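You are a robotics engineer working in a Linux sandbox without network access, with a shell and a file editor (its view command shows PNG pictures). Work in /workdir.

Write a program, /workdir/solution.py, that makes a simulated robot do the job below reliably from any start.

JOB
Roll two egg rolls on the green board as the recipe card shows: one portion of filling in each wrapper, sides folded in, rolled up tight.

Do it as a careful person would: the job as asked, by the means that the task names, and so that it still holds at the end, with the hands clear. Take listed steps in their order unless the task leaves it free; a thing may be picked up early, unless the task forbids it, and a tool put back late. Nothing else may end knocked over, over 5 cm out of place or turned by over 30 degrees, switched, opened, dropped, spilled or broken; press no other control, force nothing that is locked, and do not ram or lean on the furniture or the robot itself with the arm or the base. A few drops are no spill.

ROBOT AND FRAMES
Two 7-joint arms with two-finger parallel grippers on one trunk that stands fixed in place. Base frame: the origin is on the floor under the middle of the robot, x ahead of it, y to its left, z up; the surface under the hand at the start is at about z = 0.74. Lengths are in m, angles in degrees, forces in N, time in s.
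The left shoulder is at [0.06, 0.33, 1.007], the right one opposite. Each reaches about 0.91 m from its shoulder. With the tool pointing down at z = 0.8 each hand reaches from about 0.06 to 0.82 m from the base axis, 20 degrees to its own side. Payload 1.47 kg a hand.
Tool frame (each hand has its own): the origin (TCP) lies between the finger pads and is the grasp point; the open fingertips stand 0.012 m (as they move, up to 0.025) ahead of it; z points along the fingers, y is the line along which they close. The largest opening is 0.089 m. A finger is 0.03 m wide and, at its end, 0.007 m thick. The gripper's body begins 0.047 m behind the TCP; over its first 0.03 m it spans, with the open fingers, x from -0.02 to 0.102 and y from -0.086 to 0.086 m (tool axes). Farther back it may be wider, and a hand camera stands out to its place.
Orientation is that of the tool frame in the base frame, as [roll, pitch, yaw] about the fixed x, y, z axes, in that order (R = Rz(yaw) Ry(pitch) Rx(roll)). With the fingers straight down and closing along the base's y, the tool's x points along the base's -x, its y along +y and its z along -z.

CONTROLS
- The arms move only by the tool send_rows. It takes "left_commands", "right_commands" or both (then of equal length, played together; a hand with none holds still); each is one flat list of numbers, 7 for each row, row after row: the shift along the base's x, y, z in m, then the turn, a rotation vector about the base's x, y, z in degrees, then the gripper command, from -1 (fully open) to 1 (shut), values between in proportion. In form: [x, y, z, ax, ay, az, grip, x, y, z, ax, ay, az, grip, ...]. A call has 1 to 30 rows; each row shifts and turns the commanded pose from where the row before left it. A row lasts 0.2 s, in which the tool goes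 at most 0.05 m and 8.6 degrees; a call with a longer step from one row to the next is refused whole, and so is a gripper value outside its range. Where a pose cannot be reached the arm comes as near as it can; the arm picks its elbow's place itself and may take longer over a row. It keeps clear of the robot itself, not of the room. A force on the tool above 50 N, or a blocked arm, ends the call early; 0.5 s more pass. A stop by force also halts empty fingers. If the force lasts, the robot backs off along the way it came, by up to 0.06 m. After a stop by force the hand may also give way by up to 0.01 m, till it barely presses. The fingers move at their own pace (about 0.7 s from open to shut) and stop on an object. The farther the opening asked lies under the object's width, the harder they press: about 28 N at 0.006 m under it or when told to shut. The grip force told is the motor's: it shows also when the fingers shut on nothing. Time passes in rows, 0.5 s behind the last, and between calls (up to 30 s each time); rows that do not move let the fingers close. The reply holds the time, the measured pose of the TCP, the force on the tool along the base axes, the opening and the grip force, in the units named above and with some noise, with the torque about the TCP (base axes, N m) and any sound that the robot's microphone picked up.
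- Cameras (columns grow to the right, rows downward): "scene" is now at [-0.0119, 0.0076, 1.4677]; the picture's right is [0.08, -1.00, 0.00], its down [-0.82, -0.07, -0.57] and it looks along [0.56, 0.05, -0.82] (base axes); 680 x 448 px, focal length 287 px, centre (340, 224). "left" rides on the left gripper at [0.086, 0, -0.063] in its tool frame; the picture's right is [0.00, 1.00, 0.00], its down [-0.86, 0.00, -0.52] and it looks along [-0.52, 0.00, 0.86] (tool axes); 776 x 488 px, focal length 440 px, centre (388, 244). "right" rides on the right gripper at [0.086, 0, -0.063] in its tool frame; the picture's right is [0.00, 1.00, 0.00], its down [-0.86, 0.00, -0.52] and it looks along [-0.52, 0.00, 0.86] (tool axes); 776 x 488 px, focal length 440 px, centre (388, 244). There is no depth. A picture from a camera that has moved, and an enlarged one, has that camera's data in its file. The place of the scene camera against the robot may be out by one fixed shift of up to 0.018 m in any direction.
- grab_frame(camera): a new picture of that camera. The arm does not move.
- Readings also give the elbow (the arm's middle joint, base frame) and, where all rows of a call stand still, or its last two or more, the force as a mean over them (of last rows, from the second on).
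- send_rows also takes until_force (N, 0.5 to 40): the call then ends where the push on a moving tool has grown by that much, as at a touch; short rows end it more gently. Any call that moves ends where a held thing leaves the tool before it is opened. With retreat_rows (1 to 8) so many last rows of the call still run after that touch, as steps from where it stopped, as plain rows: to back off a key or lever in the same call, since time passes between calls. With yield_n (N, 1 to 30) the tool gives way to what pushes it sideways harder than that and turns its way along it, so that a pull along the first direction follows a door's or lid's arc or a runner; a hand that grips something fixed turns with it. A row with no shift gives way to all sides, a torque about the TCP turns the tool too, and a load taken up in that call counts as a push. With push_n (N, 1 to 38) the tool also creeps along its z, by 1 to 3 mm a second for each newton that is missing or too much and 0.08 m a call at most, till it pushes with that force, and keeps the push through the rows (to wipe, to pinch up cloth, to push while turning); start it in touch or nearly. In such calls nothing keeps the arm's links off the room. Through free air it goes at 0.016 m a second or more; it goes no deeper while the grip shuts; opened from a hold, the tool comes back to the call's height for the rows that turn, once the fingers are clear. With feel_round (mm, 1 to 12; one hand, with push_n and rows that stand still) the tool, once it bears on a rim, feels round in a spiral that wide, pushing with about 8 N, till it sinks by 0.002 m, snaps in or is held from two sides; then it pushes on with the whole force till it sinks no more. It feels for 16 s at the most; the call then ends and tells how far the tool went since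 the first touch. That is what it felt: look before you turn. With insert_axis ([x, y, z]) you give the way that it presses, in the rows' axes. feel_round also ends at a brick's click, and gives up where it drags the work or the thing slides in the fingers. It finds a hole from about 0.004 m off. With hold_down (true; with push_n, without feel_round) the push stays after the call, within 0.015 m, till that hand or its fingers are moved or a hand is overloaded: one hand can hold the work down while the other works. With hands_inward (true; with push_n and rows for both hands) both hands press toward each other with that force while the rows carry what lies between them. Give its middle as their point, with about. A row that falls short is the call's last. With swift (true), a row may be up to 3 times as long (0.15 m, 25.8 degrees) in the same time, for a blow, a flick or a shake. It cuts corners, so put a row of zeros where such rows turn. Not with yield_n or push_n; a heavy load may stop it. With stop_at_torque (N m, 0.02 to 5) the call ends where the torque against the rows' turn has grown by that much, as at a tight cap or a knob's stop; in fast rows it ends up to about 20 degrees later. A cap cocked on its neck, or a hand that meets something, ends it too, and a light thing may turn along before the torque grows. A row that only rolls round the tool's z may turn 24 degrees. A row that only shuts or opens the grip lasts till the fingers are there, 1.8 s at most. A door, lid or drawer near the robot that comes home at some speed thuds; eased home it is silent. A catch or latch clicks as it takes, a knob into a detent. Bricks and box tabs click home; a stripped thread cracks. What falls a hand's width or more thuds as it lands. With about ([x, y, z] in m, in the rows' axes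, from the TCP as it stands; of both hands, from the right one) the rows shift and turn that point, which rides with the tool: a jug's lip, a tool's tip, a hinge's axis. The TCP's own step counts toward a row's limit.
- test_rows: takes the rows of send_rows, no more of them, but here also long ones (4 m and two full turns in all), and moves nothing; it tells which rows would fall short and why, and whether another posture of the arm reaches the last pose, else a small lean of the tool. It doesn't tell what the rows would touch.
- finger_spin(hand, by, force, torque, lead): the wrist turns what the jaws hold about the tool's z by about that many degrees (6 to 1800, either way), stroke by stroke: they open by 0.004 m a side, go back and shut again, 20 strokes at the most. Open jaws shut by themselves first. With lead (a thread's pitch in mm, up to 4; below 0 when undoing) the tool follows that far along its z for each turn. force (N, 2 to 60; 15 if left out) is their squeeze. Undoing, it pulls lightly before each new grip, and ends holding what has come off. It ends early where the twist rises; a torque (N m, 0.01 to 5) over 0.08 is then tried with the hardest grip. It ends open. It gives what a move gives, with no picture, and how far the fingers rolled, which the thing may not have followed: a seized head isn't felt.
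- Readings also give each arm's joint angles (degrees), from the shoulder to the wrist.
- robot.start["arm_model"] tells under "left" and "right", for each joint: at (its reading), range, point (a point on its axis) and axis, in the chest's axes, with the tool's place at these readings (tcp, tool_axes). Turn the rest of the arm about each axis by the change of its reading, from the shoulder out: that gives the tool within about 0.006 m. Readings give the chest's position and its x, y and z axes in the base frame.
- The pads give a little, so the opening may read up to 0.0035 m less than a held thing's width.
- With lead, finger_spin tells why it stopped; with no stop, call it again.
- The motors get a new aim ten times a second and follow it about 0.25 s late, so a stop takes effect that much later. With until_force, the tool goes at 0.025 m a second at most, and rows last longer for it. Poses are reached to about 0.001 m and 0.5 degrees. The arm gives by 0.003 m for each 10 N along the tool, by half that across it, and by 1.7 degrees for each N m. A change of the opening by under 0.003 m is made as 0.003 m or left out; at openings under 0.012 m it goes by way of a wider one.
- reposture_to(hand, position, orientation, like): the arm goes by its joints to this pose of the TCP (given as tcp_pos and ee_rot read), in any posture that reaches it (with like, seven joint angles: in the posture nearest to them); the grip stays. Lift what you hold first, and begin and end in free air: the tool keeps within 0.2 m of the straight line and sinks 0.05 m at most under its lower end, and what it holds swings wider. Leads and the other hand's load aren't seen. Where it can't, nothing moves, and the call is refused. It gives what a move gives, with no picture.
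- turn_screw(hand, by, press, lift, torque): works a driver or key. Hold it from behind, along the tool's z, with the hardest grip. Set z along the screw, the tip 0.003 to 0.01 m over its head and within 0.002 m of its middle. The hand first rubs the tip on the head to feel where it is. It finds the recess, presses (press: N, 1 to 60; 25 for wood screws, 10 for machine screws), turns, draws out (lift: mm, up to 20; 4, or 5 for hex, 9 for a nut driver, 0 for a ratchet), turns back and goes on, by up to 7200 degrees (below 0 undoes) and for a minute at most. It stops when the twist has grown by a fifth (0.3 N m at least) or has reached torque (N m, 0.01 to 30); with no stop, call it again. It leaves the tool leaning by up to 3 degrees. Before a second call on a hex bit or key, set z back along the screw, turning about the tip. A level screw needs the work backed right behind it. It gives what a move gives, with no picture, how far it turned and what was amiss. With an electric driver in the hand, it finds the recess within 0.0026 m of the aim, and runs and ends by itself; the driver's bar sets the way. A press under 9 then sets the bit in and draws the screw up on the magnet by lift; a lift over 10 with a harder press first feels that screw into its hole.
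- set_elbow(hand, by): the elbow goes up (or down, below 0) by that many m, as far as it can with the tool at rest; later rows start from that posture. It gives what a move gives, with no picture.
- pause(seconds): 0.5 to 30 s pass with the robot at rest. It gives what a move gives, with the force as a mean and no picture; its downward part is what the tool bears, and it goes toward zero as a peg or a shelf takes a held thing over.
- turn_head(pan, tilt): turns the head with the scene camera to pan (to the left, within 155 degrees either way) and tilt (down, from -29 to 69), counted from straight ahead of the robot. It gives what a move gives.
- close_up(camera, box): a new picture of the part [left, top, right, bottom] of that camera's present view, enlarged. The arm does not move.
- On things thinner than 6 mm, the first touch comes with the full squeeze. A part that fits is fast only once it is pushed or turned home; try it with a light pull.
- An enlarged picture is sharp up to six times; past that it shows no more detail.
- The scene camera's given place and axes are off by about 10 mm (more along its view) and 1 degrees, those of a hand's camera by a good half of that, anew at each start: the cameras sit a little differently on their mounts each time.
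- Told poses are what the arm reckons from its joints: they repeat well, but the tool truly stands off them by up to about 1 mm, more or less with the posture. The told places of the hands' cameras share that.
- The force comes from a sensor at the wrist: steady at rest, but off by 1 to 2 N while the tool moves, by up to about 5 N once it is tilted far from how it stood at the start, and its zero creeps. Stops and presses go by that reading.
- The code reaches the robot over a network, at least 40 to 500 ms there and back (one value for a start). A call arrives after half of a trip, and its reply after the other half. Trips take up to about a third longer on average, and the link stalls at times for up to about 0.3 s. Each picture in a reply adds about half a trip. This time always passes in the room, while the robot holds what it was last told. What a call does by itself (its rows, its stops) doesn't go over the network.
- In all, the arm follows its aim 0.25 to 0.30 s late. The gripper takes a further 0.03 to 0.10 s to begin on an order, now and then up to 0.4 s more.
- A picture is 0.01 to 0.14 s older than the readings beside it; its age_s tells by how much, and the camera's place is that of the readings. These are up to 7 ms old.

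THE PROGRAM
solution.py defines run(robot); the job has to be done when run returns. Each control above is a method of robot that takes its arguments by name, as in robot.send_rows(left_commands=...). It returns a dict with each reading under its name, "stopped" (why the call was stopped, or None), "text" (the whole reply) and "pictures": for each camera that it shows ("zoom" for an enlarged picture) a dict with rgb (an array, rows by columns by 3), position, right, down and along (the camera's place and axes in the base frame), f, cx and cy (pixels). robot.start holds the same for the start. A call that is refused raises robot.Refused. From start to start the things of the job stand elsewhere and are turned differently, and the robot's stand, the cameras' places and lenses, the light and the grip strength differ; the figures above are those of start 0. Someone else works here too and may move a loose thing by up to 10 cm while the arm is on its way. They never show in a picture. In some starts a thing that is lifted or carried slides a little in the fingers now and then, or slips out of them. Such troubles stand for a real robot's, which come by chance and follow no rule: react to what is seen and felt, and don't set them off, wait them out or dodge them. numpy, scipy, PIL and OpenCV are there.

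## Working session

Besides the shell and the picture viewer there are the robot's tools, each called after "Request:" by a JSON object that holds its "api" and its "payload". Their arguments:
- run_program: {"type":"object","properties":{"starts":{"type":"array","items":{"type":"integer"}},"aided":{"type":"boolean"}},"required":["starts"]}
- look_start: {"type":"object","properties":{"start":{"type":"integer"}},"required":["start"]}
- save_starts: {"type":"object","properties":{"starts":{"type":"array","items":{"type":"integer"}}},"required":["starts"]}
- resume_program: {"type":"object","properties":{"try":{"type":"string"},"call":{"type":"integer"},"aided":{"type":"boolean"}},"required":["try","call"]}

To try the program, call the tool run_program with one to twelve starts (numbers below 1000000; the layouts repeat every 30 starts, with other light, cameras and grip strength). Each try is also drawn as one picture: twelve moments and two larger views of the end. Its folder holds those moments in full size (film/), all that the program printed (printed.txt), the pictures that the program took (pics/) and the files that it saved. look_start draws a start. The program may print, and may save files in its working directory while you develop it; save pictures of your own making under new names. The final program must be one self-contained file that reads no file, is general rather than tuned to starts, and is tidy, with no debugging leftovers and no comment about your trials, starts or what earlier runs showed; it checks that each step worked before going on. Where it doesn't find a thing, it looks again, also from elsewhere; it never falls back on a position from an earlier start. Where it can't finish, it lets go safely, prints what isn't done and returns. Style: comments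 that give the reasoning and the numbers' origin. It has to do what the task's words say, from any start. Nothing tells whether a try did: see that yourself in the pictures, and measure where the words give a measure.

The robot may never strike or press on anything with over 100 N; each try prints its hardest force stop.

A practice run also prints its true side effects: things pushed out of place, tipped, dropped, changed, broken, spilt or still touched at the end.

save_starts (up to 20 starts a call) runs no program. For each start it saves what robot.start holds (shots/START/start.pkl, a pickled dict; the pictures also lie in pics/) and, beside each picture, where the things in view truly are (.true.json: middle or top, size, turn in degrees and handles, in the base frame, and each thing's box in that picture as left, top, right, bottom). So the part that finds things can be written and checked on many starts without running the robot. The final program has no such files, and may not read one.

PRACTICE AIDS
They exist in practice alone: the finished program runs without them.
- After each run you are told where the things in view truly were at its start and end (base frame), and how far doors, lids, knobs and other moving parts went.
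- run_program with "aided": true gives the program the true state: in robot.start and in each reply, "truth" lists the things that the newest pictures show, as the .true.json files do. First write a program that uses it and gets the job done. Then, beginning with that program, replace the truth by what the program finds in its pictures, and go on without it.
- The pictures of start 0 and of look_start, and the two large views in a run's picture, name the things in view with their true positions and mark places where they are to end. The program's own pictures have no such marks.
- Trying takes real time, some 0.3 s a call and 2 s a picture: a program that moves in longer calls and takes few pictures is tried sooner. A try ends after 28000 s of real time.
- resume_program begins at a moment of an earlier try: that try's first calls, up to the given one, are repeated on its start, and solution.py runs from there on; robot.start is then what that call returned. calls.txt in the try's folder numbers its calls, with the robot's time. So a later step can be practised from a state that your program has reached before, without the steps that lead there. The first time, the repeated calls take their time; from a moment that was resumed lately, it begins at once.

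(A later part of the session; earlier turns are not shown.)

```bash
cd /workdir/dev2 && sed -n 760,1070p main.py
```

```text
        hand.press(4, -out * (opening - 0.008) / 2, rows=4, opening=0.008)
        hand.press(4, rows=1, opening=0.0)
        self.note('pinch', hand=hand)
        # A doubled wrapper reads as 0.003, empty fingers as 0.
        held = hand.read('width') > 0.0015
        if held:
            # The edge goes over in an arc to 0.02 short of the middle line and 0.02 over the board, from
            # where it falls. The arc is lower than the flap is wide, so the wrapper is not lifted.
            start = hand.tip
            across = gap - 0.02 + (start - edge.origin) @ out
            arc, whole = [], 0.8 * np.pi
            for part in np.arange(1, 11) / 10:
                inward = across * (1 - np.cos(part * whole)) / (1 - np.cos(whole))
                tip = start - out * inward + UP * 0.035 * np.sin(part * whole)
                leaning = angles + [0, 0, side * 25 * part]
                arc.append((tcp_for(tip, leaning, 0.01), leaning, 0.0))
            hand.send(hand.steps_through(arc))
            hand.angles = arc[-1][1]
        # Opening just a little and drawing back along the fingers leaves the flap as it lies.
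        hand.grip(0.016, 0.016)
        hand.move(hand.pos - 0.04 * hand.rot[:, 2], step=0.014)
        return held

    def fold_side(self, hand, view, sheet, side):
        """Fold one side till it lies in along its whole length; returns the last view and the wrapper's frame."""
        # Less than 0.017 of wrapper does not buckle; far more leaves a lip that springs back.
        inside = 0.0205
        for _ in range(6):
            sheet, gaps = side_gaps(view, sheet, side)
            still_open = STATIONS[gaps > FOLDED_HALF + 0.02]
            if len(still_open) < 2:
                return view, sheet
            # Held just beyond the filling, the flap comes over both that and the tail.
            u = -0.04 if still_open[0] < -0.055 and still_open[-1] > -0.025 else np.median(still_open)
            beside = np.abs(STATIONS - u) < 0.035
            gap, flare = np.median(gaps[np.abs(STATIONS - u) < 0.015]), slope(STATIONS[beside], gaps[beside])
            edge = sheet.moved(u, side * gap, side * np.degrees(np.arctan(flare)))
            if not self.pinch_and_fold(hand, edge, side, gap, inside):
                inside += 0.002
            view = hand.look_at_sheet(sheet)
        raise GiveUp('a side would not stay folded in')

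    def fold_sides(self, index):
        """Make sure of the filling, fold both sides over it and set the folds; returns the packet."""
        view = self.fill(index)
        sheet = self.sheets[index]
        hand = self.nearest_hand(sheet.origin)
        for side in (-1, 1):
            view, sheet = self.fold_side(hand, view, sheet, side)
        packet = self.packet_in(view, sheet.moved(u=-SHEET / 2), SHEET)
        # The flaps stand up over the filling and blur the near end; the far edge is sharp.
        packet.frame, packet.length = packet.frame.moved(u=packet.length - SHEET), SHEET
        # Open folds would be a step for the roll to climb. One finger presses beside each fold, in three
        # places that leave little more than a finger's width between them.
        for u in (0.185, 0.143, 0.1):
            self.press_tail(hand, packet.frame.moved(u, packet.tail_off * u / SHEET), 0.085, 8)
        return packet

    def press_tail(self, hand, spot, opening, force):
        """Set both fingertips on the flat part of a packet. Leaning the hand adds 3 mm of reach a degree."""
        excess = np.linalg.norm((spot.origin - hand.shoulder)[:2]) - REACH
        angles = (spot.yaw, -np.clip(excess / 0.003, 0, 30), 0)
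        hand.travel(tcp_for(spot.at(z=0.018), angles, opening), angles, opening, safe_z=CLEAR_Z)
        hand.touch(0.02, 2.5)
        hand.press(force)

    def packet_in(self, view, guess, length):
        packet = Packet(view, guess, length)
        self.note('packet', packet=packet)
        if packet.length > SHEET + 0.03 or abs(packet.frame.yaw - self.board.yaw) > 55:
            raise GiveUp('the wrapper is out of shape')
        self.packets[self.index] = packet
        return packet

    # -- steps 3 and 4: front edge over, roll; tight, seam down

    def look_at_packet(self, hand, packet):
        """Measure the packet from over its near end, again if that is not where it was thought to be."""
        self.use(hand)
        for _ in range(4):
            guess = packet.frame
            view = hand.look(guess.at(u=0.015, z=0.25), (guess.yaw, -50, 0))
            packet = self.packet_in(view, guess, packet.length)
            u, v = guess.local(packet.frame.origin)
            # Beyond these bounds the picture's lower edge or a finger may cut the outline.
            if -0.018 < u < 0.05 and abs(v) < 0.03:
                return packet
        raise GiveUp('the wrapper is out of sight')

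    def far_corner(self, packet):
        """How far ahead of the board's middle the tail reaches."""
        return self.board.local(packet.frame.at(packet.length, np.array([-FOLDED_HALF, FOLDED_HALF])))[:, 0].max()

    def strain(self, hand, frame, length):
        """By how far the wrist would leave its free room in rolling a packet up from frame."""
        wrist = frame.at(np.linspace(0, length + 0.04, 4) - WRIST_BEHIND)
        own, other = [np.linalg.norm((wrist - h.shoulder)[:, :2], axis=1) for h in self.hands[::hand.sign]]
        # The elbow folds to 0.28 and stretches to 0.61, and the other shoulder needs 0.22. The wrist's
        # joints stay within their range while the line of rolling passes 0.2 inward of the own shoulder.
        inward = hand.sign * frame.local(hand.shoulder)[1]
        return max(0.28 - own.min(), own.max() - 0.61, 0.22 - other.min(), 0.2 - inward,
                   3 * (NEAREST_X - frame.origin[0]), 0)

    def lane(self, packet):
        """The hand to roll with, and the nearest place and heading on the board at which it can."""
        # A packet's middle line keeps 0.08 from the board's ends. The right one is rolled first, and keeps
        # off the flat left wrapper; the farther left the board lies, the more room it has to leave.
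        room = (-0.18, 0.185 if self.index else np.clip(-0.04 - self.board.origin[1], -0.165, -0.115))
        others = [corner for index, other in self.packets.items() if index != self.index for corner in other.corners()]
        frame, length = packet.frame, packet.length
        # The tail creeps ahead in rolling, so it should end 0.06 short of the board's far edge.
        tails = (min(self.far_corner(packet), 0.08), 0.095, 0.11, 0.12)
        choices = []
        for far, v, turn in itertools.product(tails, np.arange(*room, 0.01), range(-30, 31, 3)):
            end = self.board.moved(far - FOLDED_HALF * abs(np.sin(np.radians(turn))), v, turn)
            goal = end.moved(u=-length)
            within = room[0] - 0.005 < self.board.local(goal.origin)[1] < room[1]
            # The gripper is 0.086 wide each way.
            if within and all(abs(goal.local(corner)[1]) > 0.1 for corner in others):
                way = goal.gap_to(frame) + np.linalg.norm(end.origin - frame.at(length))
                # Room for the arm counts most, then room for the tail, then the way to slide.
                cost = way + 0.003 * abs(turn) + 10 * max(far - 0.08, 0)
                choices += [(cost + 20 * self.strain(hand, goal, length), hand, goal) for hand in self.hands]
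        if not choices:
            raise GiveUp('there is no room on the board to roll it')
        return min(choices, key=lambda choice: choice[0])[1:]

    def line_up(self, packet):
        """Slide the packet by its tail to where a hand can roll it; returns that hand and the packet."""
        roller, goal = self.lane(packet)
        self.note('lane', hand=roller, frame=goal, length=packet.length)
        frame = packet.frame
        # The fingers take hold beyond the roll, short of the far edge, and over the board.
        hold = min(0.1, packet.length - 0.012, max(0.125 - self.board.local(frame.origin)[0], 0.06))
        hand = self.use(self.nearest_hand((frame.at(hold) + goal.at(hold)) / 2))
        # Pads grip dough better than the board does, so a light push takes it along.
        self.press_tail(hand, frame.moved(u=hold), 0.07, 3)
        shift, turn = goal.at(hold) - frame.at(hold), goal.yaw - frame.yaw
        hand.press(3, shift, turn, rows=int(max(np.linalg.norm(shift) / 0.006, abs(turn) / 1.5)) + 1)
        hand.move(hand.pos + 0.03 * UP, step=0.008)
        packet.frame = goal
        return roller, self.look_at_packet(roller, packet)

    def stroke(self, hand, core, top, lead, advance, noses, pace):
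        """Roll the packet, whose filling is at core, on by advance under the fingers' narrow sides.

        The tips come down to about top, by lead ahead of the filling's middle. noses: how far the
        fingers point down at the start and at the end. pace: how far the roll goes in a row.
        Returns how far it was rolled, and how far it may have slid on the board meanwhile.
        """
        # The fingers bear near both ends of the filling, so that it rolls straight. 6 N on each make the
        # wrapper hug it, and stay under the 7 N that would dent it.
        opening, force = 0.065, 12

        def pose(rolled):
            # The tip rides round with the roll till the finger's side is tangent, then unwinds from it.
            nose = np.radians(np.interp(rolled, [0, advance], noses))
            angles = np.array([core.yaw, np.degrees(nose) - 90, 0])
            turned = np.arcsin(lead / ROLL_RADIUS) + rolled / ROLL_RADIUS
            contact = min(turned, nose)
            unwound = ROLL_RADIUS * (turned - contact)
            tip = core.at(rolled + ROLL_RADIUS * np.sin(contact) + unwound * np.cos(nose), 0,
                          top + ROLL_RADIUS * (np.cos(contact) - 1) - unwound * np.sin(nose))
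            return tcp_for(tip, angles, opening, -FINGER_HALF), angles, opening

        def height():
            return (hand.tip - FINGER_HALF * hand.rot[:, 0])[2] - BOARD_Z

        poses = [pose(rolled) for rolled in np.linspace(0, advance, int(advance / pace) + 2)]
        steps = hand.steps_through(poses[1:], poses[0])
        angles = poses[0][1]
        # The fingers come down wide, outside the standing flaps, and gather them in on the way.
        hand.travel(tcp_for(core.at(lead, 0, 0.068), angles, WIDEST, -FINGER_HALF), angles, safe_z=CLEAR_Z)
        # The force sensor reads some newtons off with the hand level, so its zero is taken here.
        hand.grip(WIDEST, WIDEST, WIDEST)
        free = hand.read('contact_force')
        self.note('free', hand=hand)
        hand.move(poses[0][0], opening=opening, step=0.006)
        hand.touch(height() - 0.016, 2.5)
        # Tips that are lower than the filling is high have missed it.
        on_top = height() > 0.02
        if on_top:
            hand.press(force + free[2], rows=2)
        done, sliding, part = 0, False, round(0.02 / pace)
        while on_top and done < len(steps):
            self.note('stroke', hand=hand, frame=core, height=height())
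            # After each 0.02: dough slides on the board from 0.4 of the load on, an arm that lags is
            # stuck, and tips close to the board have lost the roll.
            push = hand.read('contact_force') - free
            sliding = done > 0 and -push @ core.u > 0.38 * max(push[2], 5)
            stuck = (poses[done][0] - hand.pos) @ core.u > 0.012
            if sliding or stuck or height() < (0.01 if done else 0.02):
                self.note('abort', done=done, sliding=sliding)
                break
            hand.push_through(steps[done:done + part], force + free[2])
            done = min(done + part, len(steps))
        self.note('stroke', hand=hand, frame=core, height=height())
        # A slow lift lets the roll settle instead of springing back.
        hand.angles = poses[done][1]
        hand.move(hand.pos + 0.016 * UP, step=0.002)
        return advance * done / len(steps), 0.015 * sliding

    def next_stroke(self, hand, packet, seam, bias):
        """The stroke that suits how much is rolled up. seam: how far the far edge is from the near end."""
        # The filling's far face shows at first. Later its middle is a radius from the near end.
        if packet.pink is not None:
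            core = np.percentile(packet.pink[:, 0], 95) - 0.012
        else:
            core = 0.028 if packet.length > 0.135 else 0.024
        frame = packet.frame.moved(u=core + bias)
        # Each half turn takes up 0.055 of the length. Under 8 degrees of nose the wrist nears the table;
        # far over 14 the fingers squeeze the filling out backward. The first two strokes go slowly, so
        # that the front edge has time to tuck under. 0.069 is all that the fingers' length allows.
        if packet.length > 0.185:
            return self.stroke(hand, frame, 0.036, -0.001, np.pi * ROLL_RADIUS, (8, 15), 0.002)
        if packet.length > 0.135:
            return self.stroke(hand, frame, 0.048, 0, 0.069, (12, 14), 0.0025)
        # The roll stops just past the seam. Any farther, and that would come up behind and open.
        return self.stroke(hand, frame, 0.048, -0.002, np.clip(seam - core + 0.004, 0.01, 0.069), (10, 14), 0.005)

    def roll_up(self, packet):
        """Roll till no tail is left and the seam is underneath; returns the hand that did it."""
        hand, packet = self.line_up(packet)
        bias, seam, finishing, mishaps = 0.0, packet.length, 0, 0
        # Three strokes close a roll; the rest are for the seam and for a roll that springs back.
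        for _ in range(12):
            try:
                # A tail that creeps toward the board's edge is drawn back while there is enough to hold.
                cramped = self.far_corner(packet) > (0.132 if seam > 0.185 else 0.1)
                if seam > 0.07 and (cramped or self.strain(hand, packet.frame, packet.length) > 0.07):
                    hand, packet = self.line_up(packet)
                    seam = packet.length
                rolled, slid = self.next_stroke(hand, packet, seam, bias)
            except GiveUp:
                mishaps += 1
                if mishaps > 2:
                    raise
                self.note('mishap')
                rolled, slid = 0, 0
            edge = packet.frame.at(seam)
            finishing += packet.length < CLOSED
            # The roll may stay or spring back, so the camera goes halfway.
            packet.frame, packet.length = packet.frame.moved(u=rolled / 2), packet.length - rolled / 2
            packet = self.look_at_packet(hand, packet)
            # Once the far edge is hidden under the roll, it is taken to lie where it last lay.
            before, seam = seam, min(packet.frame.local(edge)[0] + slid, packet.length - 0.003)
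            if packet.length > CLOSED + 0.012 or (packet.length > CLOSED and seam > packet.length - 0.012):
                seam = packet.length
            self.note('seam', seam=round(seam, 3))
            # Done when the roll rests on its seam, or keeps rocking back onto the strip just before it.
            if seam < packet.length / 2 + 0.014 or (finishing > 2 and packet.length < CLOSED):
                return hand
            if before - seam > 0.025 or packet.length < CLOSED:
                bias = 0.0
            else:
                # Fingers set too far back shove the roll at once; too far ahead, they lose it later.
                bias = np.clip(bias + (0.004 if rolled < 0.03 else -0.003), -0.005, 0.008)
        raise GiveUp('the roll would not close')

    # -- the whole

    def work(self):
        self.find_board([0, 1])
        self.calibrate(self.hands[0], 1)
        self.calibrate(self.hands[1], 0)
        undone, rollers = {}, {}
        # The left wrapper is filled first, as its filling may have to go by way of the right one.
        try:
            self.fill(1)
        except GiveUp as trouble:
            undone[1] = trouble
        for index in sorted({0, 1} - set(undone)):
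            self.index = index
            try:
                rollers[index] = self.roll_up(self.fold_sides(index))
            except GiveUp as trouble:
                undone[index] = trouble
        # The first roll has lain unwatched beside the work on the second.
        self.index = 0
        try:
            if 0 in rollers:
                packet = self.look_at_packet(rollers[0], self.packets[0])
                if packet.length > CLOSED + 0.012:
                    self.roll_up(packet)
        except GiveUp as trouble:
            undone[0] = trouble
        for index, trouble in undone.items():
            print(f'Not done: the {("right", "left")[index]} roll: {trouble}')

    def clear(self):
        """Let go and take both hands away, the one at work first."""
        for hand in sorted(self.hands, key=lambda hand: hand.pos[2]):
            try:
                hand.park()
            except GiveUp as trouble:
                print(f'Not done: moving clear: {trouble}')


def run(robot):
    cook = Cook(robot)
    try:
        cook.work()
    except GiveUp as trouble:
        print(f'Not done: both rolls: {trouble}')
    finally:
        cook.clear()
```

```bash
cd /workdir/dev2 && cat devlayer.py r.py e3.py x_u.py row.sh pk.sh an2.py crop.py ends.py; ls /workdir; ls /workdir/runs 2>/dev/null | tail -30
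```

```text
# ======================================================== dev layer (logging only)
import pickle, time, traceback
LOG = open('log.txt', 'a')
def log(*a): print(*a, file=LOG, flush=True)
def r3(x, n=3): return np.round(np.array(x, float), n).tolist()

class Spy:
    def __init__(s, robot): s.r = robot; s.start = robot.start; s.Refused = robot.Refused; s.truth = None; s.n = 0; s.pic = None
    def __getattr__(s, name):
        def call(**kw):
            r = getattr(s.r, name)(**kw); s.n += 1
            if name in ('grab_frame', 'close_up'):
                s.truth = r.get('truth'); s.pic = list(r['pictures'].values())[0]
            if name == 'send_rows':
                h = 'left' if 'left_commands' in kw else 'right'
                log('   .%d t=%s %s n=%d %s p=%s F=%s w=%s g=%s %s %s' % (s.n, r['time'], h[0], len(kw[h + '_commands']) // 7, 'P' if 'push_n' in kw else 'U' if 'until_force' in kw else '-', r[h + '_tcp_pos'], r[h + '_contact_force'], r[h + '_width'], r[h + '_grasp_force'], (r['stopped'] or '')[:60], r.get('sound') or ''))
            return r
        return call

class DevCook(Cook):
    count = 0; tag = 'x'; watch = True
    def near(s, name, p):
        ts = [t for t in (s.robot.truth or []) if name in t['name'] and np.linalg.norm((np.array(t['centre']) - p)[:2]) < 0.13]
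        return min(ts, key=lambda t: np.linalg.norm(np.array(t['centre']) - p), default=None)
    def keep(s, name):
        cv2.imwrite(name + '.jpg', np.ascontiguousarray(np.array(s.robot.pic['rgb'], np.uint8)[..., ::-1]))
    def note(s, what, **k):
        out = ''
        f = k.get('frame')
        if what in ('calibrated', 'sheet'):
            t = s.near('wrapper', f.origin); out = 'miss %.4f z %.4f' % (k['miss'], BOARD_Z)
            if t: out += ' err %s' % r3(f.local(np.array(t['own_corners']).mean(0)), 4)
            if what == 'calibrated': out += ' mount %s' % r3(k['hand'].mount, 4)
        elif what in ('filling', 'placed'):
            t = s.near('pork', f.origin)
            if t: out = 'err %s yawerr %.1f tilt %s' % (r3(f.local(np.array(t['centre'])), 4), nearest_turn(t['yaw'] + 90 - f.yaw, 0, 180), t['tilt'])
            if what == 'placed': out += ' off %s skew %.1f' % (r3(k['off'], 4), k['skew'])
        elif what in ('grip', 'pinch'): out = 'w %s g %s' % (k['hand'].read('width'), k['hand'].read('grasp_force'))
        elif what == 'packet':
            p = k['packet']; s.count += 1; name = '%s%02d' % (s.tag, s.count); s.keep(name)
            out = '%s at %s yaw %.1f L %.3f W %.3f tail %.3f' % (name, r3(s.board.local(p.frame.origin)), p.frame.yaw, p.length, p.width, p.tail_off)
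            if p.pink is not None: out += ' pink %s n%d' % (r3(np.percentile(p.pink[:, 0], [5, 95])), len(p.pink))
            t = s.near('pork', p.frame.origin); w = s.near('wrapper', p.frame.at(p.length / 2))
            if t: out += ' | core %s skew %.0f tilt %s' % (r3(p.frame.local(np.array(t['centre']))), nearest_turn(t['yaw'] + 90 - p.frame.yaw, 0, 180), t['tilt'])
            if w: out += ' | far %s top %.3f open %s' % (r3(p.frame.local(np.array(w['own_corners'])[2:].mean(0))), w['top_z'] - BOARD_Z, w['lies_open'])
            if w and t: out += ' ears %s' % r3([[*(p.frame.local(np.array(c)) - p.frame.local(np.array(t['centre']))), c[2] - BOARD_Z] for c in w['own_corners'][:2]])
        elif what == 'free':
            h = k['hand']; s.free = h.read('contact_force'), h.read('torque'); out = '%s q %s E %s' % (h.side, r3(h.read('joint angles'), 0), r3(h.read('elbow'), 2))
        elif what == 'lane':
            h = k['hand']; out = '%s near %s turn %.0f strain %.3f' % (h.side, r3(s.board.local(f.origin)), f.yaw - s.board.yaw, s.strain(h, f, k['length']))
        elif what == 'stroke':
            h = k['hand']; F = h.read('contact_force') - s.free[0]; T = h.read('torque') - s.free[1]
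            x = -(T @ f.v + 0.008 * (F @ f.u)) / max(F[2], 1)
            out = 'tcp %.3f z %.4f F %.1f %.1f %.1f contact %.3f (%.3f) side %.3f' % (f.local(h.pos)[0], k['height'], F @ f.u, F @ f.v, F[2], f.local(h.pos)[0] + x, x, T @ f.u / max(F[2], 1))
            if s.watch:
                s.robot.grab_frame(camera=h.side)
                t = s.near('pork', h.pos); w = s.near('wrapper', h.pos)
                if t: out += ' | core %.3f z %.3f tilt %s skew %.0f' % (f.local(np.array(t['centre']))[0], t['centre'][2] - BOARD_Z, t['tilt'], nearest_turn(t['yaw'] + 90 - f.yaw, 0, 180))
                if w: out += ' far %.3f' % f.local(np.array(w['own_corners'])[2:].mean(0))[0]
        else: out = ' '.join('%s=%s' % kv for kv in k.items())
        log(what, '#%d' % s.robot.n, out)
    def fold_sides(s, index):
        s.tag = 'RL'[index]; s.count = 0; s.index = index; log('==', s.tag)
        return super().fold_sides(index)

def run(robot):
    cook = COOK(Spy(robot))
    try:
        cook.work()
    except GiveUp as trouble:
        print(f'Not done: {trouble}')
    except Exception:
        print(traceback.format_exc())
    cook.clear()
COOK = DevCook
"""r.py RUN START PACKET exp.py : build a solution that resumes right after that packet picture."""
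import sys,re,subprocess
run,start,name,exp=sys.argv[1:5]
L=open('/workdir/runs/%s_start%s/log.txt'%(run,start)).read().splitlines()
mounts=[eval(l.split('mount ')[1]) for l in L if l.startswith('calibrated')]
i=[k for k,l in enumerate(L) if l.startswith('packet') and ' %s '%name in l][0]
call=int(L[i].split('#')[1].split()[0])
side=[l for l in L[:i] if l.startswith('   .')][-1].split()[2]
length=float(re.search(r' L (\S+)',L[i])[1])
open('/tmp/res.py','w').write('''
class Resume(DevCook):
    def work(s):
        for h, m in zip(s.hands, %r): h.mount = np.array(m); h.parked = True
        h = s.hands[%d]; h.parked = False; h.level = True
        h.angles = Rotation.from_matrix(h.rot @ attitude((0, 0, 0))).as_euler('ZYX', degrees=True)
        eye = h.pos + h.rot @ CAMERA_IN_TOOL
        s.board = Frame(np.r_[eye[:2], BOARD_Z], h.angles[0]).moved(u=-0.05)
        s.tag = 'R'; log('==', 'R')
        p = s.packet_in(h.look(), Frame(np.r_[eye[:2], BOARD_Z], h.angles[0]), %r)
        experiment(s, h, p)
COOK = Resume
'''%(mounts,side=='r',length)+open(exp).read()+'\nARGS = %r\n'%(sys.argv[5:],))
subprocess.run(['./mk.sh','/tmp/res.py'])
print('try %s_start%s call %d'%(run,start,call))
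def roll3(s, h, p, n=3):
    for k in range(n):
        s.next_stroke(h, p, p.length, 0)
        p.frame, p.length = p.frame.moved(u=0.03), p.length - 0.03
        p = s.look_at_packet(h, p)
def experiment(s, h, p):
    s.watch = False
    for a in ARGS:
        k, *v = a.split(','); v = list(map(float, v)); log('PARAMS', a)
        if k == 'P':
            s.press_tail(h, p.frame.moved(v[0] - 0.004), v[1], v[2]); p = s.look_at_packet(h, p)
        if k == 'R': roll3(s, h, p, int(v[0]))
DevCook.watch = False
./pk.sh $1; d=$(ls -d /workdir/runs/$1_*); python3 - $d <<'PY'
import sys,glob,cv2,numpy as np
t=[cv2.resize(cv2.imread(f)[160:450,243:533],(240,240),interpolation=cv2.INTER_AREA) for f in sorted(glob.glob(sys.argv[1]+'/[RL][0-9][0-9].jpg'))]
while len(t)>7 and len(t)%7: t.append(t[0]*0)
cv2.imwrite('/tmp/m.png',np.vstack([np.hstack(t[i:i+7]) for i in range(0,len(t),7)]))
PY
grep -h '^packet\|^PARAMS\|^abort' /workdir/runs/$1_*/log.txt | sed 's/ at .* L / L /; s/tail.*| core/core/; s/| far.*top/top/'
import sys,re,glob
for d in sorted(glob.glob('/workdir/runs/%s_*'%sys.argv[1]),key=lambda x:int(x.split('start')[1])):
    if len(sys.argv)>2 and d.split('start')[1] not in sys.argv[2:]: continue
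    for l in open(d+'/log.txt'):
        if l.startswith('abort'): print(' AB'+l.split('done=')[1].split()[0]+('s' if 'True' in l else ''),end='')
        if l.startswith('mishap'): print(' MISHAP',end='')
        if l.startswith('lane'): print(' lane-'+l.split()[2][0],end='')
        if l.startswith('=='): print('\n'+d.split('start')[-1]+l.strip()[3:],end=' ')
        if l.startswith('PARAMS'): print(re.sub(r"[':,{}]",'',l[7:]).strip(),end='')
        if l.startswith('packet') and not re.search(r' [RL]0[12] ',l):
            m=re.search(r'(\w\d\d) at .* L (\S+) W (\S+)',l); k=re.search(r'pink .* n(\d+)',l)
            print(' %d/%d'%(round(float(m[2])*1000),round(float(m[3])*1000))+('p%d'%(int(k[1])//100) if k else ''),end='')
    t=open(d+'/printed.txt').read().strip()
    if t: print('  !!',t[-300:],end='')
print()
import sys,cv2,numpy as np
run,cols=sys.argv[1],int(sys.argv[2]); tiles=[]
import re
for a in sys.argv[3:]:
    m=re.match(r'(\d+)([RL]\d\d)',a); im=cv2.imread('/workdir/runs/%s_start%s/%s.jpg'%(run,m[1],m[2]))
    im=im[130:450,228:548].copy(); cv2.putText(im,a,(4,16),0,.55,(0,0,255),2); tiles.append(im)
while len(tiles)%cols: tiles.append(np.zeros_like(tiles[0]))
cv2.imwrite('/tmp/m.png',np.vstack([np.hstack(tiles[i:i+cols]) for i in range(0,len(tiles),cols)]))
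import sys,glob,cv2,numpy as np
run=sys.argv[1]
ds=sorted(glob.glob('/workdir/runs/%s_*'%run),key=lambda x:int(x.split('start')[1]))
tiles=[]
for d in ds:
    for t in 'RL':
        fs=sorted(glob.glob(d+'/%s[0-9][0-9].jpg'%t))
        if not fs: im=np.zeros((200,320,3),np.uint8)
        else:
            im=cv2.imread(fs[-1]); im=im[245:470,208:568]; im=cv2.resize(im,(320,200))
        cv2.putText(im,d.split('start')[1]+t+(fs[-1][-6:-4] if fs else ''),(4,16),0,.55,(0,0,255),2)
        tiles.append(im)
while len(tiles)%4: tiles.append(np.zeros_like(tiles[0]))
cv2.imwrite('/tmp/m.png',np.vstack([np.hstack(tiles[i:i+4]) for i in range(0,len(tiles),4)]))
dev
dev2
pics
runs
shots
solution.py
start0
067_start121
067_start122
067_start123
067_start124
067_start125
067_start126
067_start128
067_start129
067_start132
067_start133
067_start134
068_start123
069_start123
070_start129
071_start129
072_start129
073_start129
074_start151
074_start153
074_start154
074_start155
074_start157
074_start158
074_start159
074_start160
074_start161
074_start162
074_start163
074_start164
075_start159
```

```bash
cd /workdir/dev2 && grep -h '^packet' /workdir/runs/067_*/log.txt | grep ' [RL]0[12] ' | sed 's/ at .* L / L /; s/tail.*| core/core/; s/| far.*top/top/' | head -50; grep -v '^   \.' /workdir/runs/074_start159/log.txt | head -70
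```

```text
packet #82 R01 L 0.205 W 0.105 core [0.018, 0.002] skew -2 tilt 0 top 0.053 open 0.52
packet #103 R02 L 0.211 W 0.104 core [0.026, 0.002] skew -2 tilt 0 top 0.056 open 0.51
packet #179 L01 L 0.206 W 0.106 core [0.018, 0.001] skew -1 tilt 0 top 0.053 open 0.52
packet #201 L02 L 0.211 W 0.104 core [0.025, 0.0] skew -2 tilt 0 top 0.055 open 0.52
packet #89 R01 L 0.216 W 0.106 core [0.028, 0.0] skew -1 tilt 0 top 0.050 open 0.51
packet #110 R02 L 0.211 W 0.104 core [0.025, 0.002] skew 0 tilt 0 top 0.054 open 0.51
packet #200 L01 L 0.212 W 0.106 core [0.024, 0.001] skew 1 tilt 0 top 0.052 open 0.51
packet #221 L02 L 0.211 W 0.104 core [0.026, 0.001] skew 0 tilt 0 top 0.054 open 0.52
packet #83 R01 L 0.206 W 0.106 core [0.019, 0.0] skew 1 tilt 0 top 0.052 open 0.51
packet #104 R02 L 0.212 W 0.104 core [0.024, 0.002] skew 1 tilt 0 top 0.054 open 0.51
packet #208 L01 L 0.206 W 0.106 core [0.019, 0.002] skew 2 tilt 0 top 0.053 open 0.52
packet #229 L02 L 0.211 W 0.104 core [0.026, 0.001] skew 0 tilt 0 top 0.054 open 0.52
packet #83 R01 L 0.210 W 0.105 core [0.022, 0.0] skew 1 tilt 0 top 0.050 open 0.51
packet #104 R02 L 0.212 W 0.104 core [0.021, -0.001] skew 1 tilt 0 top 0.053 open 0.51
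packet #222 L01 L 0.212 W 0.106 core [0.024, 0.002] skew -2 tilt 0 top 0.052 open 0.51
packet #243 L02 L 0.212 W 0.104 core [0.022, -0.0] skew -3 tilt 0 top 0.054 open 0.52
packet #94 R01 L 0.207 W 0.106 core [0.019, 0.0] skew -1 tilt 0 top 0.053 open 0.51
packet #116 R02 L 0.211 W 0.104 core [0.024, 0.002] skew -0 tilt 0 top 0.056 open 0.51
packet #234 L01 L 0.207 W 0.107 core [0.018, 0.001] skew -0 tilt 0 top 0.052 open 0.52
packet #253 L02 L 0.212 W 0.105 core [0.025, 0.001] skew -1 tilt 0 top 0.055 open 0.52
packet #69 R01 L 0.207 W 0.106 core [0.019, -0.0] skew -0 tilt 0 top 0.051 open 0.52
packet #90 R02 L 0.212 W 0.104 core [0.026, 0.0] skew 0 tilt 0 top 0.055 open 0.51
packet #206 L01 L 0.206 W 0.106 core [0.019, 0.001] skew 1 tilt 0 top 0.052 open 0.52
packet #227 L02 L 0.212 W 0.104 core [0.026, -0.001] skew -1 tilt 0 top 0.054 open 0.52
packet #85 R01 L 0.207 W 0.106 core [0.019, 0.001] skew -2 tilt 0 top 0.051 open 0.52
packet #106 R02 L 0.212 W 0.104 core [0.025, 0.001] skew -1 tilt 0 top 0.055 open 0.52
packet #196 L01 L 0.214 W 0.106 core [0.025, -0.0] skew -0 tilt 0 top 0.051 open 0.51
packet #217 L02 L 0.210 W 0.104 core [0.024, 0.0] skew -1 tilt 0 top 0.054 open 0.51
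packet #74 R01 L 0.206 W 0.106 core [0.019, 0.003] skew -3 tilt 0 top 0.054 open 0.51
packet #96 R02 L 0.211 W 0.104 core [0.025, -0.0] skew -2 tilt 0 top 0.057 open 0.51
packet #172 L01 L 0.206 W 0.107 core [0.019, 0.001] skew -1 tilt 0 top 0.053 open 0.52
packet #194 L02 L 0.212 W 0.104 core [0.025, 0.002] skew -2 tilt 0 top 0.055 open 0.52
packet #86 R01 L 0.209 W 0.106 core [0.021, 0.002] skew -1 tilt 0 top 0.051 open 0.52
packet #108 R02 L 0.211 W 0.104 core [0.026, 0.002] skew 1 tilt 0 top 0.053 open 0.52
packet #210 L01 L 0.214 W 0.106 core [0.027, 0.001] skew 0 tilt 0 top 0.051 open 0.52
packet #232 L02 L 0.211 W 0.103 core [0.026, 0.002] skew -1 tilt 0 top 0.057 open 0.52
packet #75 R01 L 0.206 W 0.107 core [0.018, -0.0] skew -0 tilt 0 top 0.054 open 0.51
packet #97 R02 L 0.211 W 0.104 core [0.024, 0.001] skew -2 tilt 0 top 0.056 open 0.5
packet #200 L01 L 0.206 W 0.106 core [0.019, 0.001] skew 2 tilt 0 top 0.053 open 0.51
packet #222 L02 L 0.210 W 0.104 core [0.026, 0.002] skew 2 tilt 0 top 0.055 open 0.51
packet #88 R01 L 0.206 W 0.105 core [0.019, 0.001] skew -1 tilt 0 top 0.052 open 0.52
packet #109 R02 L 0.212 W 0.104 core [0.024, 0.001] skew -2 tilt 0 top 0.054 open 0.52
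packet #313 L01 L 0.206 W 0.106 core [0.019, 0.001] skew -0 tilt 0 top 0.052 open 0.52
packet #334 L02 L 0.212 W 0.104 core [0.025, 0.003] skew -0 tilt 0 top 0.055 open 0.52
packet #70 R01 L 0.206 W 0.106 core [0.018, 0.0] skew -0 tilt 0 top 0.052 open 0.52
packet #91 R02 L 0.212 W 0.104 core [0.024, 0.002] skew -1 tilt 0 top 0.054 open 0.52
packet #180 L01 L 0.209 W 0.106 core [0.02, 0.0] skew -0 tilt 0 top 0.053 open 0.51
packet #202 L02 L 0.211 W 0.104 core [0.024, -0.0] skew -0 tilt 0 top 0.056 open 0.52
calibrated #9 miss 0.0005 z 0.7520 mount [0.0041, -0.0063, 0.0072, 0.0025, 0.0066, 0.0003]
calibrated #16 miss 0.0006 z 0.7520 mount [0.0014, -0.001, 0.0031, -0.0007, 0.0034, 0.0006]
sheet #19 miss 0.0007 z 0.7520
filling #22 
grip #26 w 0.0272 g 1.1
filling #33 
grip #37 w 0.026 g 1.3
sheet #43 miss 0.0005 z 0.7520
placed #43  off [0.0018, -0.0029] skew 0.9
== R
sheet #45 miss 0.0005 z 0.7520
filling #51 
grip #55 w 0.0267 g 0.9
sheet #62 miss 0.0005 z 0.7520
placed #62  off [0.0018, 0.0025] skew 0.9
pinch #67 w 0.0028 g 23.2
pinch #77 w 0.0028 g 28.1
packet #82 R01 at [-0.099, -0.121] yaw -8.4 L 0.206 W 0.105 tail -0.001 pink [0.008, 0.032] n947
lane #93 right near [-0.135, -0.17] turn 0 strain 0.000
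packet #104 R02 at [-0.132, -0.168] yaw -9.5 L 0.211 W 0.104 tail -0.000 pink [0.014, 0.038] n1407
free #106 right q [80.0, 34.0, 2.0, 122.0, -86.0, 84.0, 156.0] E [0.1, -0.13, 1.22]
stroke #109 tcp -0.018 z 0.0247 F -1.7 -2.2 11.0 contact -0.005 (0.014) side -0.008
stroke #110 tcp 0.022 z 0.0255 F -2.1 -0.7 12.4 contact 0.018 (-0.004) side -0.006
stroke #111 tcp 0.063 z 0.0216 F 0.7 -0.1 10.9 contact 0.043 (-0.020) side 0.002
stroke #112 tcp 0.100 z 0.0137 F -3.5 -1.1 12.1 contact 0.054 (-0.046) side -0.003
packet #116 R03 at [-0.082, -0.171] yaw -12.4 L 0.164 W 0.124 tail 0.007 pink [0.04, 0.049] n929
seam #116 seam=0.164
free #118 right q [72.0, 32.0, 0.0, 121.0, -90.0, 77.0, 153.0] E [0.12, -0.14, 1.23]
stroke #121 tcp -0.015 z 0.0286 F -0.6 -1.9 11.2 contact 0.003 (0.018) side 0.007
stroke #122 tcp 0.024 z 0.0282 F -0.2 -0.1 11.8 contact 0.019 (-0.005) side -0.003
stroke #123 tcp 0.064 z 0.0202 F 0.7 -0.6 8.5 contact 0.050 (-0.014) side -0.002
stroke #124 tcp 0.099 z 0.0179 F -5.9 -1.5 16.3 contact 0.051 (-0.048) side -0.013
stroke #125 tcp 0.118 z 0.0180 F -5.2 -0.1 12.7 contact 0.071 (-0.047) side -0.012
packet #129 R04 at [-0.012, -0.175] yaw -12.4 L 0.116 W 0.123 tail 0.005
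seam #129 seam=0.116
lane #129 left near [-0.036, -0.18] turn 0 strain 0.000
packet #141 R05 at [-0.034, -0.177] yaw -9.9 L 0.118 W 0.124 tail 0.005
free #143 left q [62.0, 17.0, -9.0, 151.0, -133.0, 69.0, 172.0] E [0.13, 0.21, 1.27]
stroke #146 tcp -0.019 z 0.0261 F -2.9 1.0 6.5 contact -0.001 (0.018) side -0.021
stroke #147 tcp 0.021 z 0.0197 F -3.1 -0.3 6.3 contact -0.042 (-0.062) side 0.001
abort #147 done=4 sliding=True
stroke #147 tcp 0.021 z 0.0197 F -3.1 -0.3 6.3 contact -0.042 (-0.062) side 0.001
packet #150 R06 at [0.002, -0.181] yaw -7.8 L 0.124 W 0.124 tail 0.004
seam #150 seam=0.124
lane #150 right near [-0.044, -0.18] turn 0 strain 0.000
packet #162 R07 at [-0.041, -0.182] yaw -8.0 L 0.124 W 0.124 tail 0.006
free #164 right q [72.0, 31.0, -4.0, 124.0, -98.0, 73.0, 156.0] E [0.13, -0.14, 1.23]
stroke #167 tcp -0.019 z 0.0198 F -1.3 -2.0 10.1 contact -0.097 (-0.079) side -0.023
abort #167 done=0 sliding=False
stroke #167 tcp -0.019 z 0.0198 F -1.3 -2.0 10.1 contact -0.097 (-0.079) side -0.023
packet #171 R08 at [-0.042, -0.182] yaw -8.0 L 0.126 W 0.124 tail 0.006
seam #171 seam=0.126
free #173 right q [70.0, 32.0, -3.0, 124.0, -98.0, 74.0, 156.0] E [0.13, -0.14, 1.23]
stroke #176 tcp -0.019 z 0.0199 F -1.2 -1.3 9.0 contact -0.088 (-0.069) side -0.002
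abort #176 done=0 sliding=False
stroke #176 tcp -0.019 z 0.0199 F -1.2 -1.3 9.0 contact -0.088 (-0.069) side -0.002
mishap #177 
packet #179 R09 at [-0.043, -0.183] yaw -8.0 L 0.126 W 0.127 tail 0.006
seam #179 seam=0.126
free #181 right q [70.0, 31.0, -3.0, 125.0, -99.0, 73.0, 156.0] E [0.13, -0.15, 1.23]
stroke #184 tcp -0.018 z 0.0196 F 0.3 -2.1 11.9 contact -0.095 (-0.077) side -0.018
abort #184 done=0 sliding=False
stroke #184 tcp -0.018 z 0.0196 F 0.3 -2.1 11.9 contact -0.095 (-0.077) side -0.018
packet #188 R10 at [-0.043, -0.182] yaw -8.0 L 0.126 W 0.126 tail 0.006
seam #188 seam=0.126
free #190 right q [69.0, 31.0, -2.0, 124.0, -98.0, 74.0, 156.0] E [0.13, -0.15, 1.23]
stroke #193 tcp -0.018 z 0.0196 F -0.3 -2.5 12.3 contact -0.100 (-0.082) side -0.023
abort #193 done=0 sliding=False
stroke #193 tcp -0.018 z 0.0196 F -0.3 -2.5 12.3 contact -0.100 (-0.082) side -0.023
mishap #194 
```

```bash
cd /workdir/dev2 && python3 - <<'PY'
import cv2,numpy as np,glob
t=[]
for s in (151,153,154,155,157,158,159,160,161,162,163,164):
    for k in 'RL':
        f='/workdir/runs/074_start%d/%s02.jpg'%(s,k)
        try:
            im=cv2.imread(f)[130:450,228:548]; im=cv2.resize(im,(240,240),interpolation=cv2.INTER_AREA)
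        except Exception: im=np.zeros((240,240,3),np.uint8)
        cv2.putText(im,'%d%s'%(s,k),(4,16),0,.55,(0,0,255),2); t.append(im)
cv2.imwrite('/tmp/m.png',np.vstack([np.hstack(t[i:i+6]) for i in range(0,24,6)]))
PY
```

```text
(no output)
```

View /tmp/m.png

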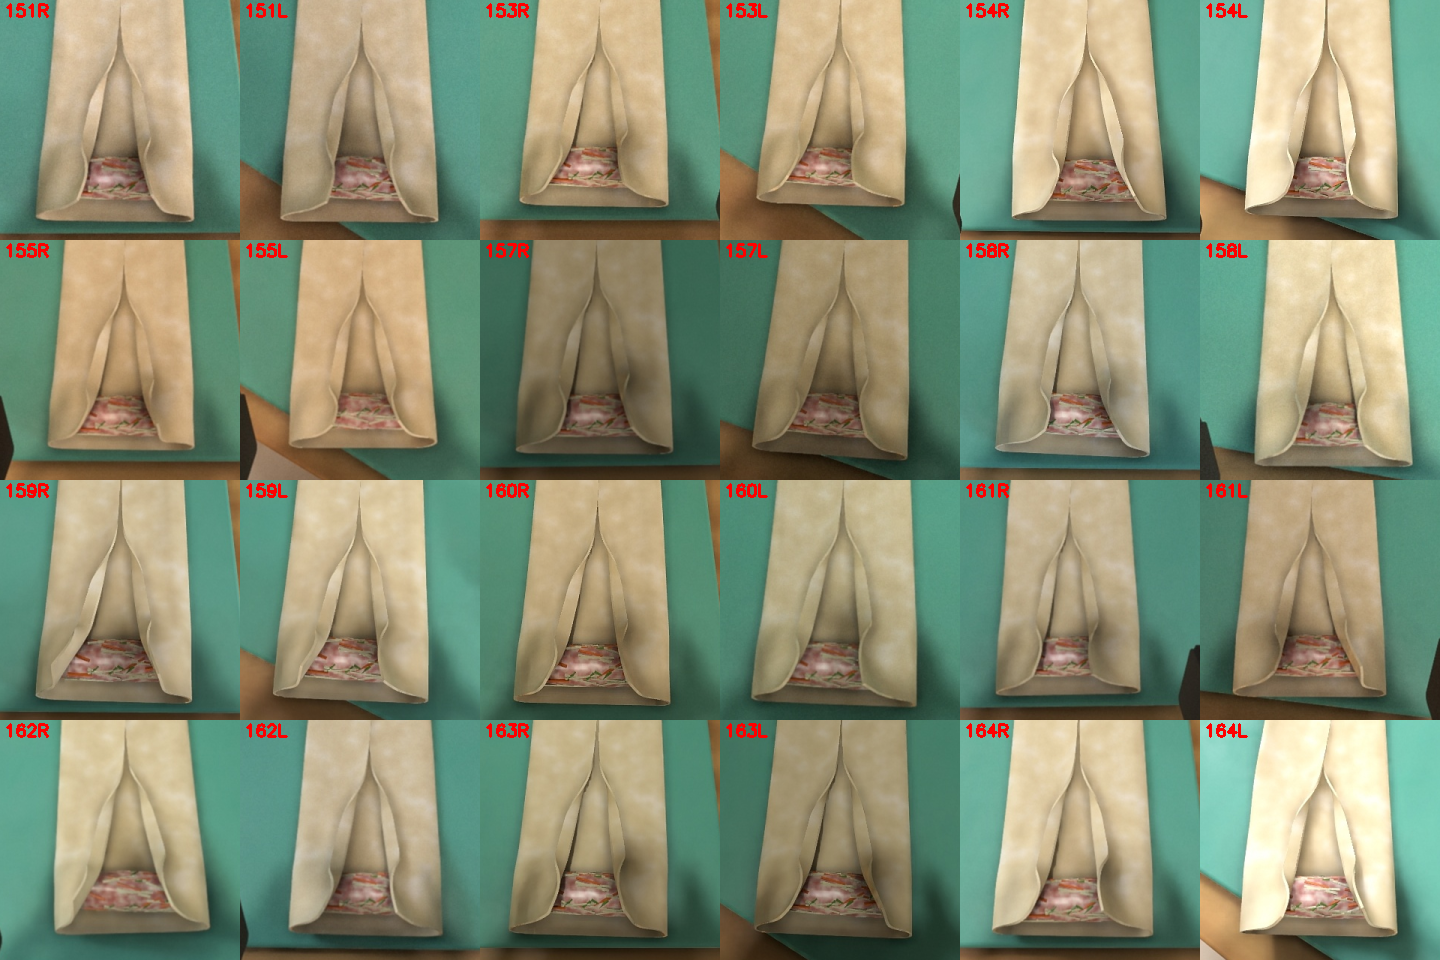

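```bash
cd /workdir/dev2 && python3 - <<'PY'
import cv2,numpy as np,glob
t=[]
for s in (151,153,154,155,157,158,159,160,161,162,163,164):
    for k in 'RL':
        f='/workdir/runs/074_start%d/%s03.jpg'%(s,k)
        try:
            im=cv2.imread(f)[170:450,248:528]; im=cv2.resize(im,(240,240),interpolation=cv2.INTER_AREA)
        except Exception: im=np.zeros((240,240,3),np.uint8)
        cv2.putText(im,'%d%s'%(s,k),(4,16),0,.55,(0,0,255),2); t.append(im)
cv2.imwrite('/tmp/m.png',np.vstack([np.hstack(t[i:i+6]) for i in range(0,24,6)]))
PY
python3 an2.py 074
```

```text
151R  lane-l 156/124 94/126 52/133
151L  lane-l 155/126 96/132 50/132 48/134
153R  lane-l 165/120p4 104/118 56/127
153L  lane-l 168/118p6 114/120 lane-l 115/120 AB4s 116/119 lane-l 115/119 81/120 lane-l 81/120 54/126 53/128
154R  lane-l 163/126p6 98/126 53/135 51/132
154L  lane-l 163/122p5 99/121 57/126 52/132
155R  lane-l 163/123 100/122 54/126
155L  lane-l 161/112 101/117 54/119 52/127
157R  lane-l 169/124p10 111/124 51/133 46/132 47/132 48/132
157L  lane-r 163/122 99/121 54/126 49/132
158R  lane-l 163/124 97/126 48/130
158L  lane-r 162/123 99/122 52/127 46/131
159R  lane-r 164/124p9 116/123 lane-l 118/124 AB4s 124/124 lane-r 124/124 AB0 126/124 AB0 MISHAP 126/127 AB0 126/126 AB0 MISHAP 127/126 AB0 127/127 AB0 127/127 AB0 127/127 AB0 127/127 AB4s 122/126
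159L  lane-r 163/124 100/118 52/122  !! Not done: the right roll: the roll would not close
160R  lane-l 165/116 lane-l 164/116p5 97/122 53/120
160L  lane-r 169/122p6 lane-r 168/124p10 111/120 AB12s 89/123 53/122 50/120
161R  lane-l 164/124 106/118 52/126 52/124
161L  lane-r 161/128 103/127 AB12s 53/142 48/138 53/124
162R  lane-l 157/122 lane-l 156/126 AB24s 146/122 lane-l 145/122 89/130 56/128
162L  lane-r 158/123 98/130 54/130 54/128
163R  lane-l 163/122 99/122 55/127
163L  lane-l 155/120 94/126 54/130 53/128
164R  lane-l 166/116 100/120 55/122
164L  lane-r 171/123p10 108/124 52/126 49/124 50/124 53/122
```

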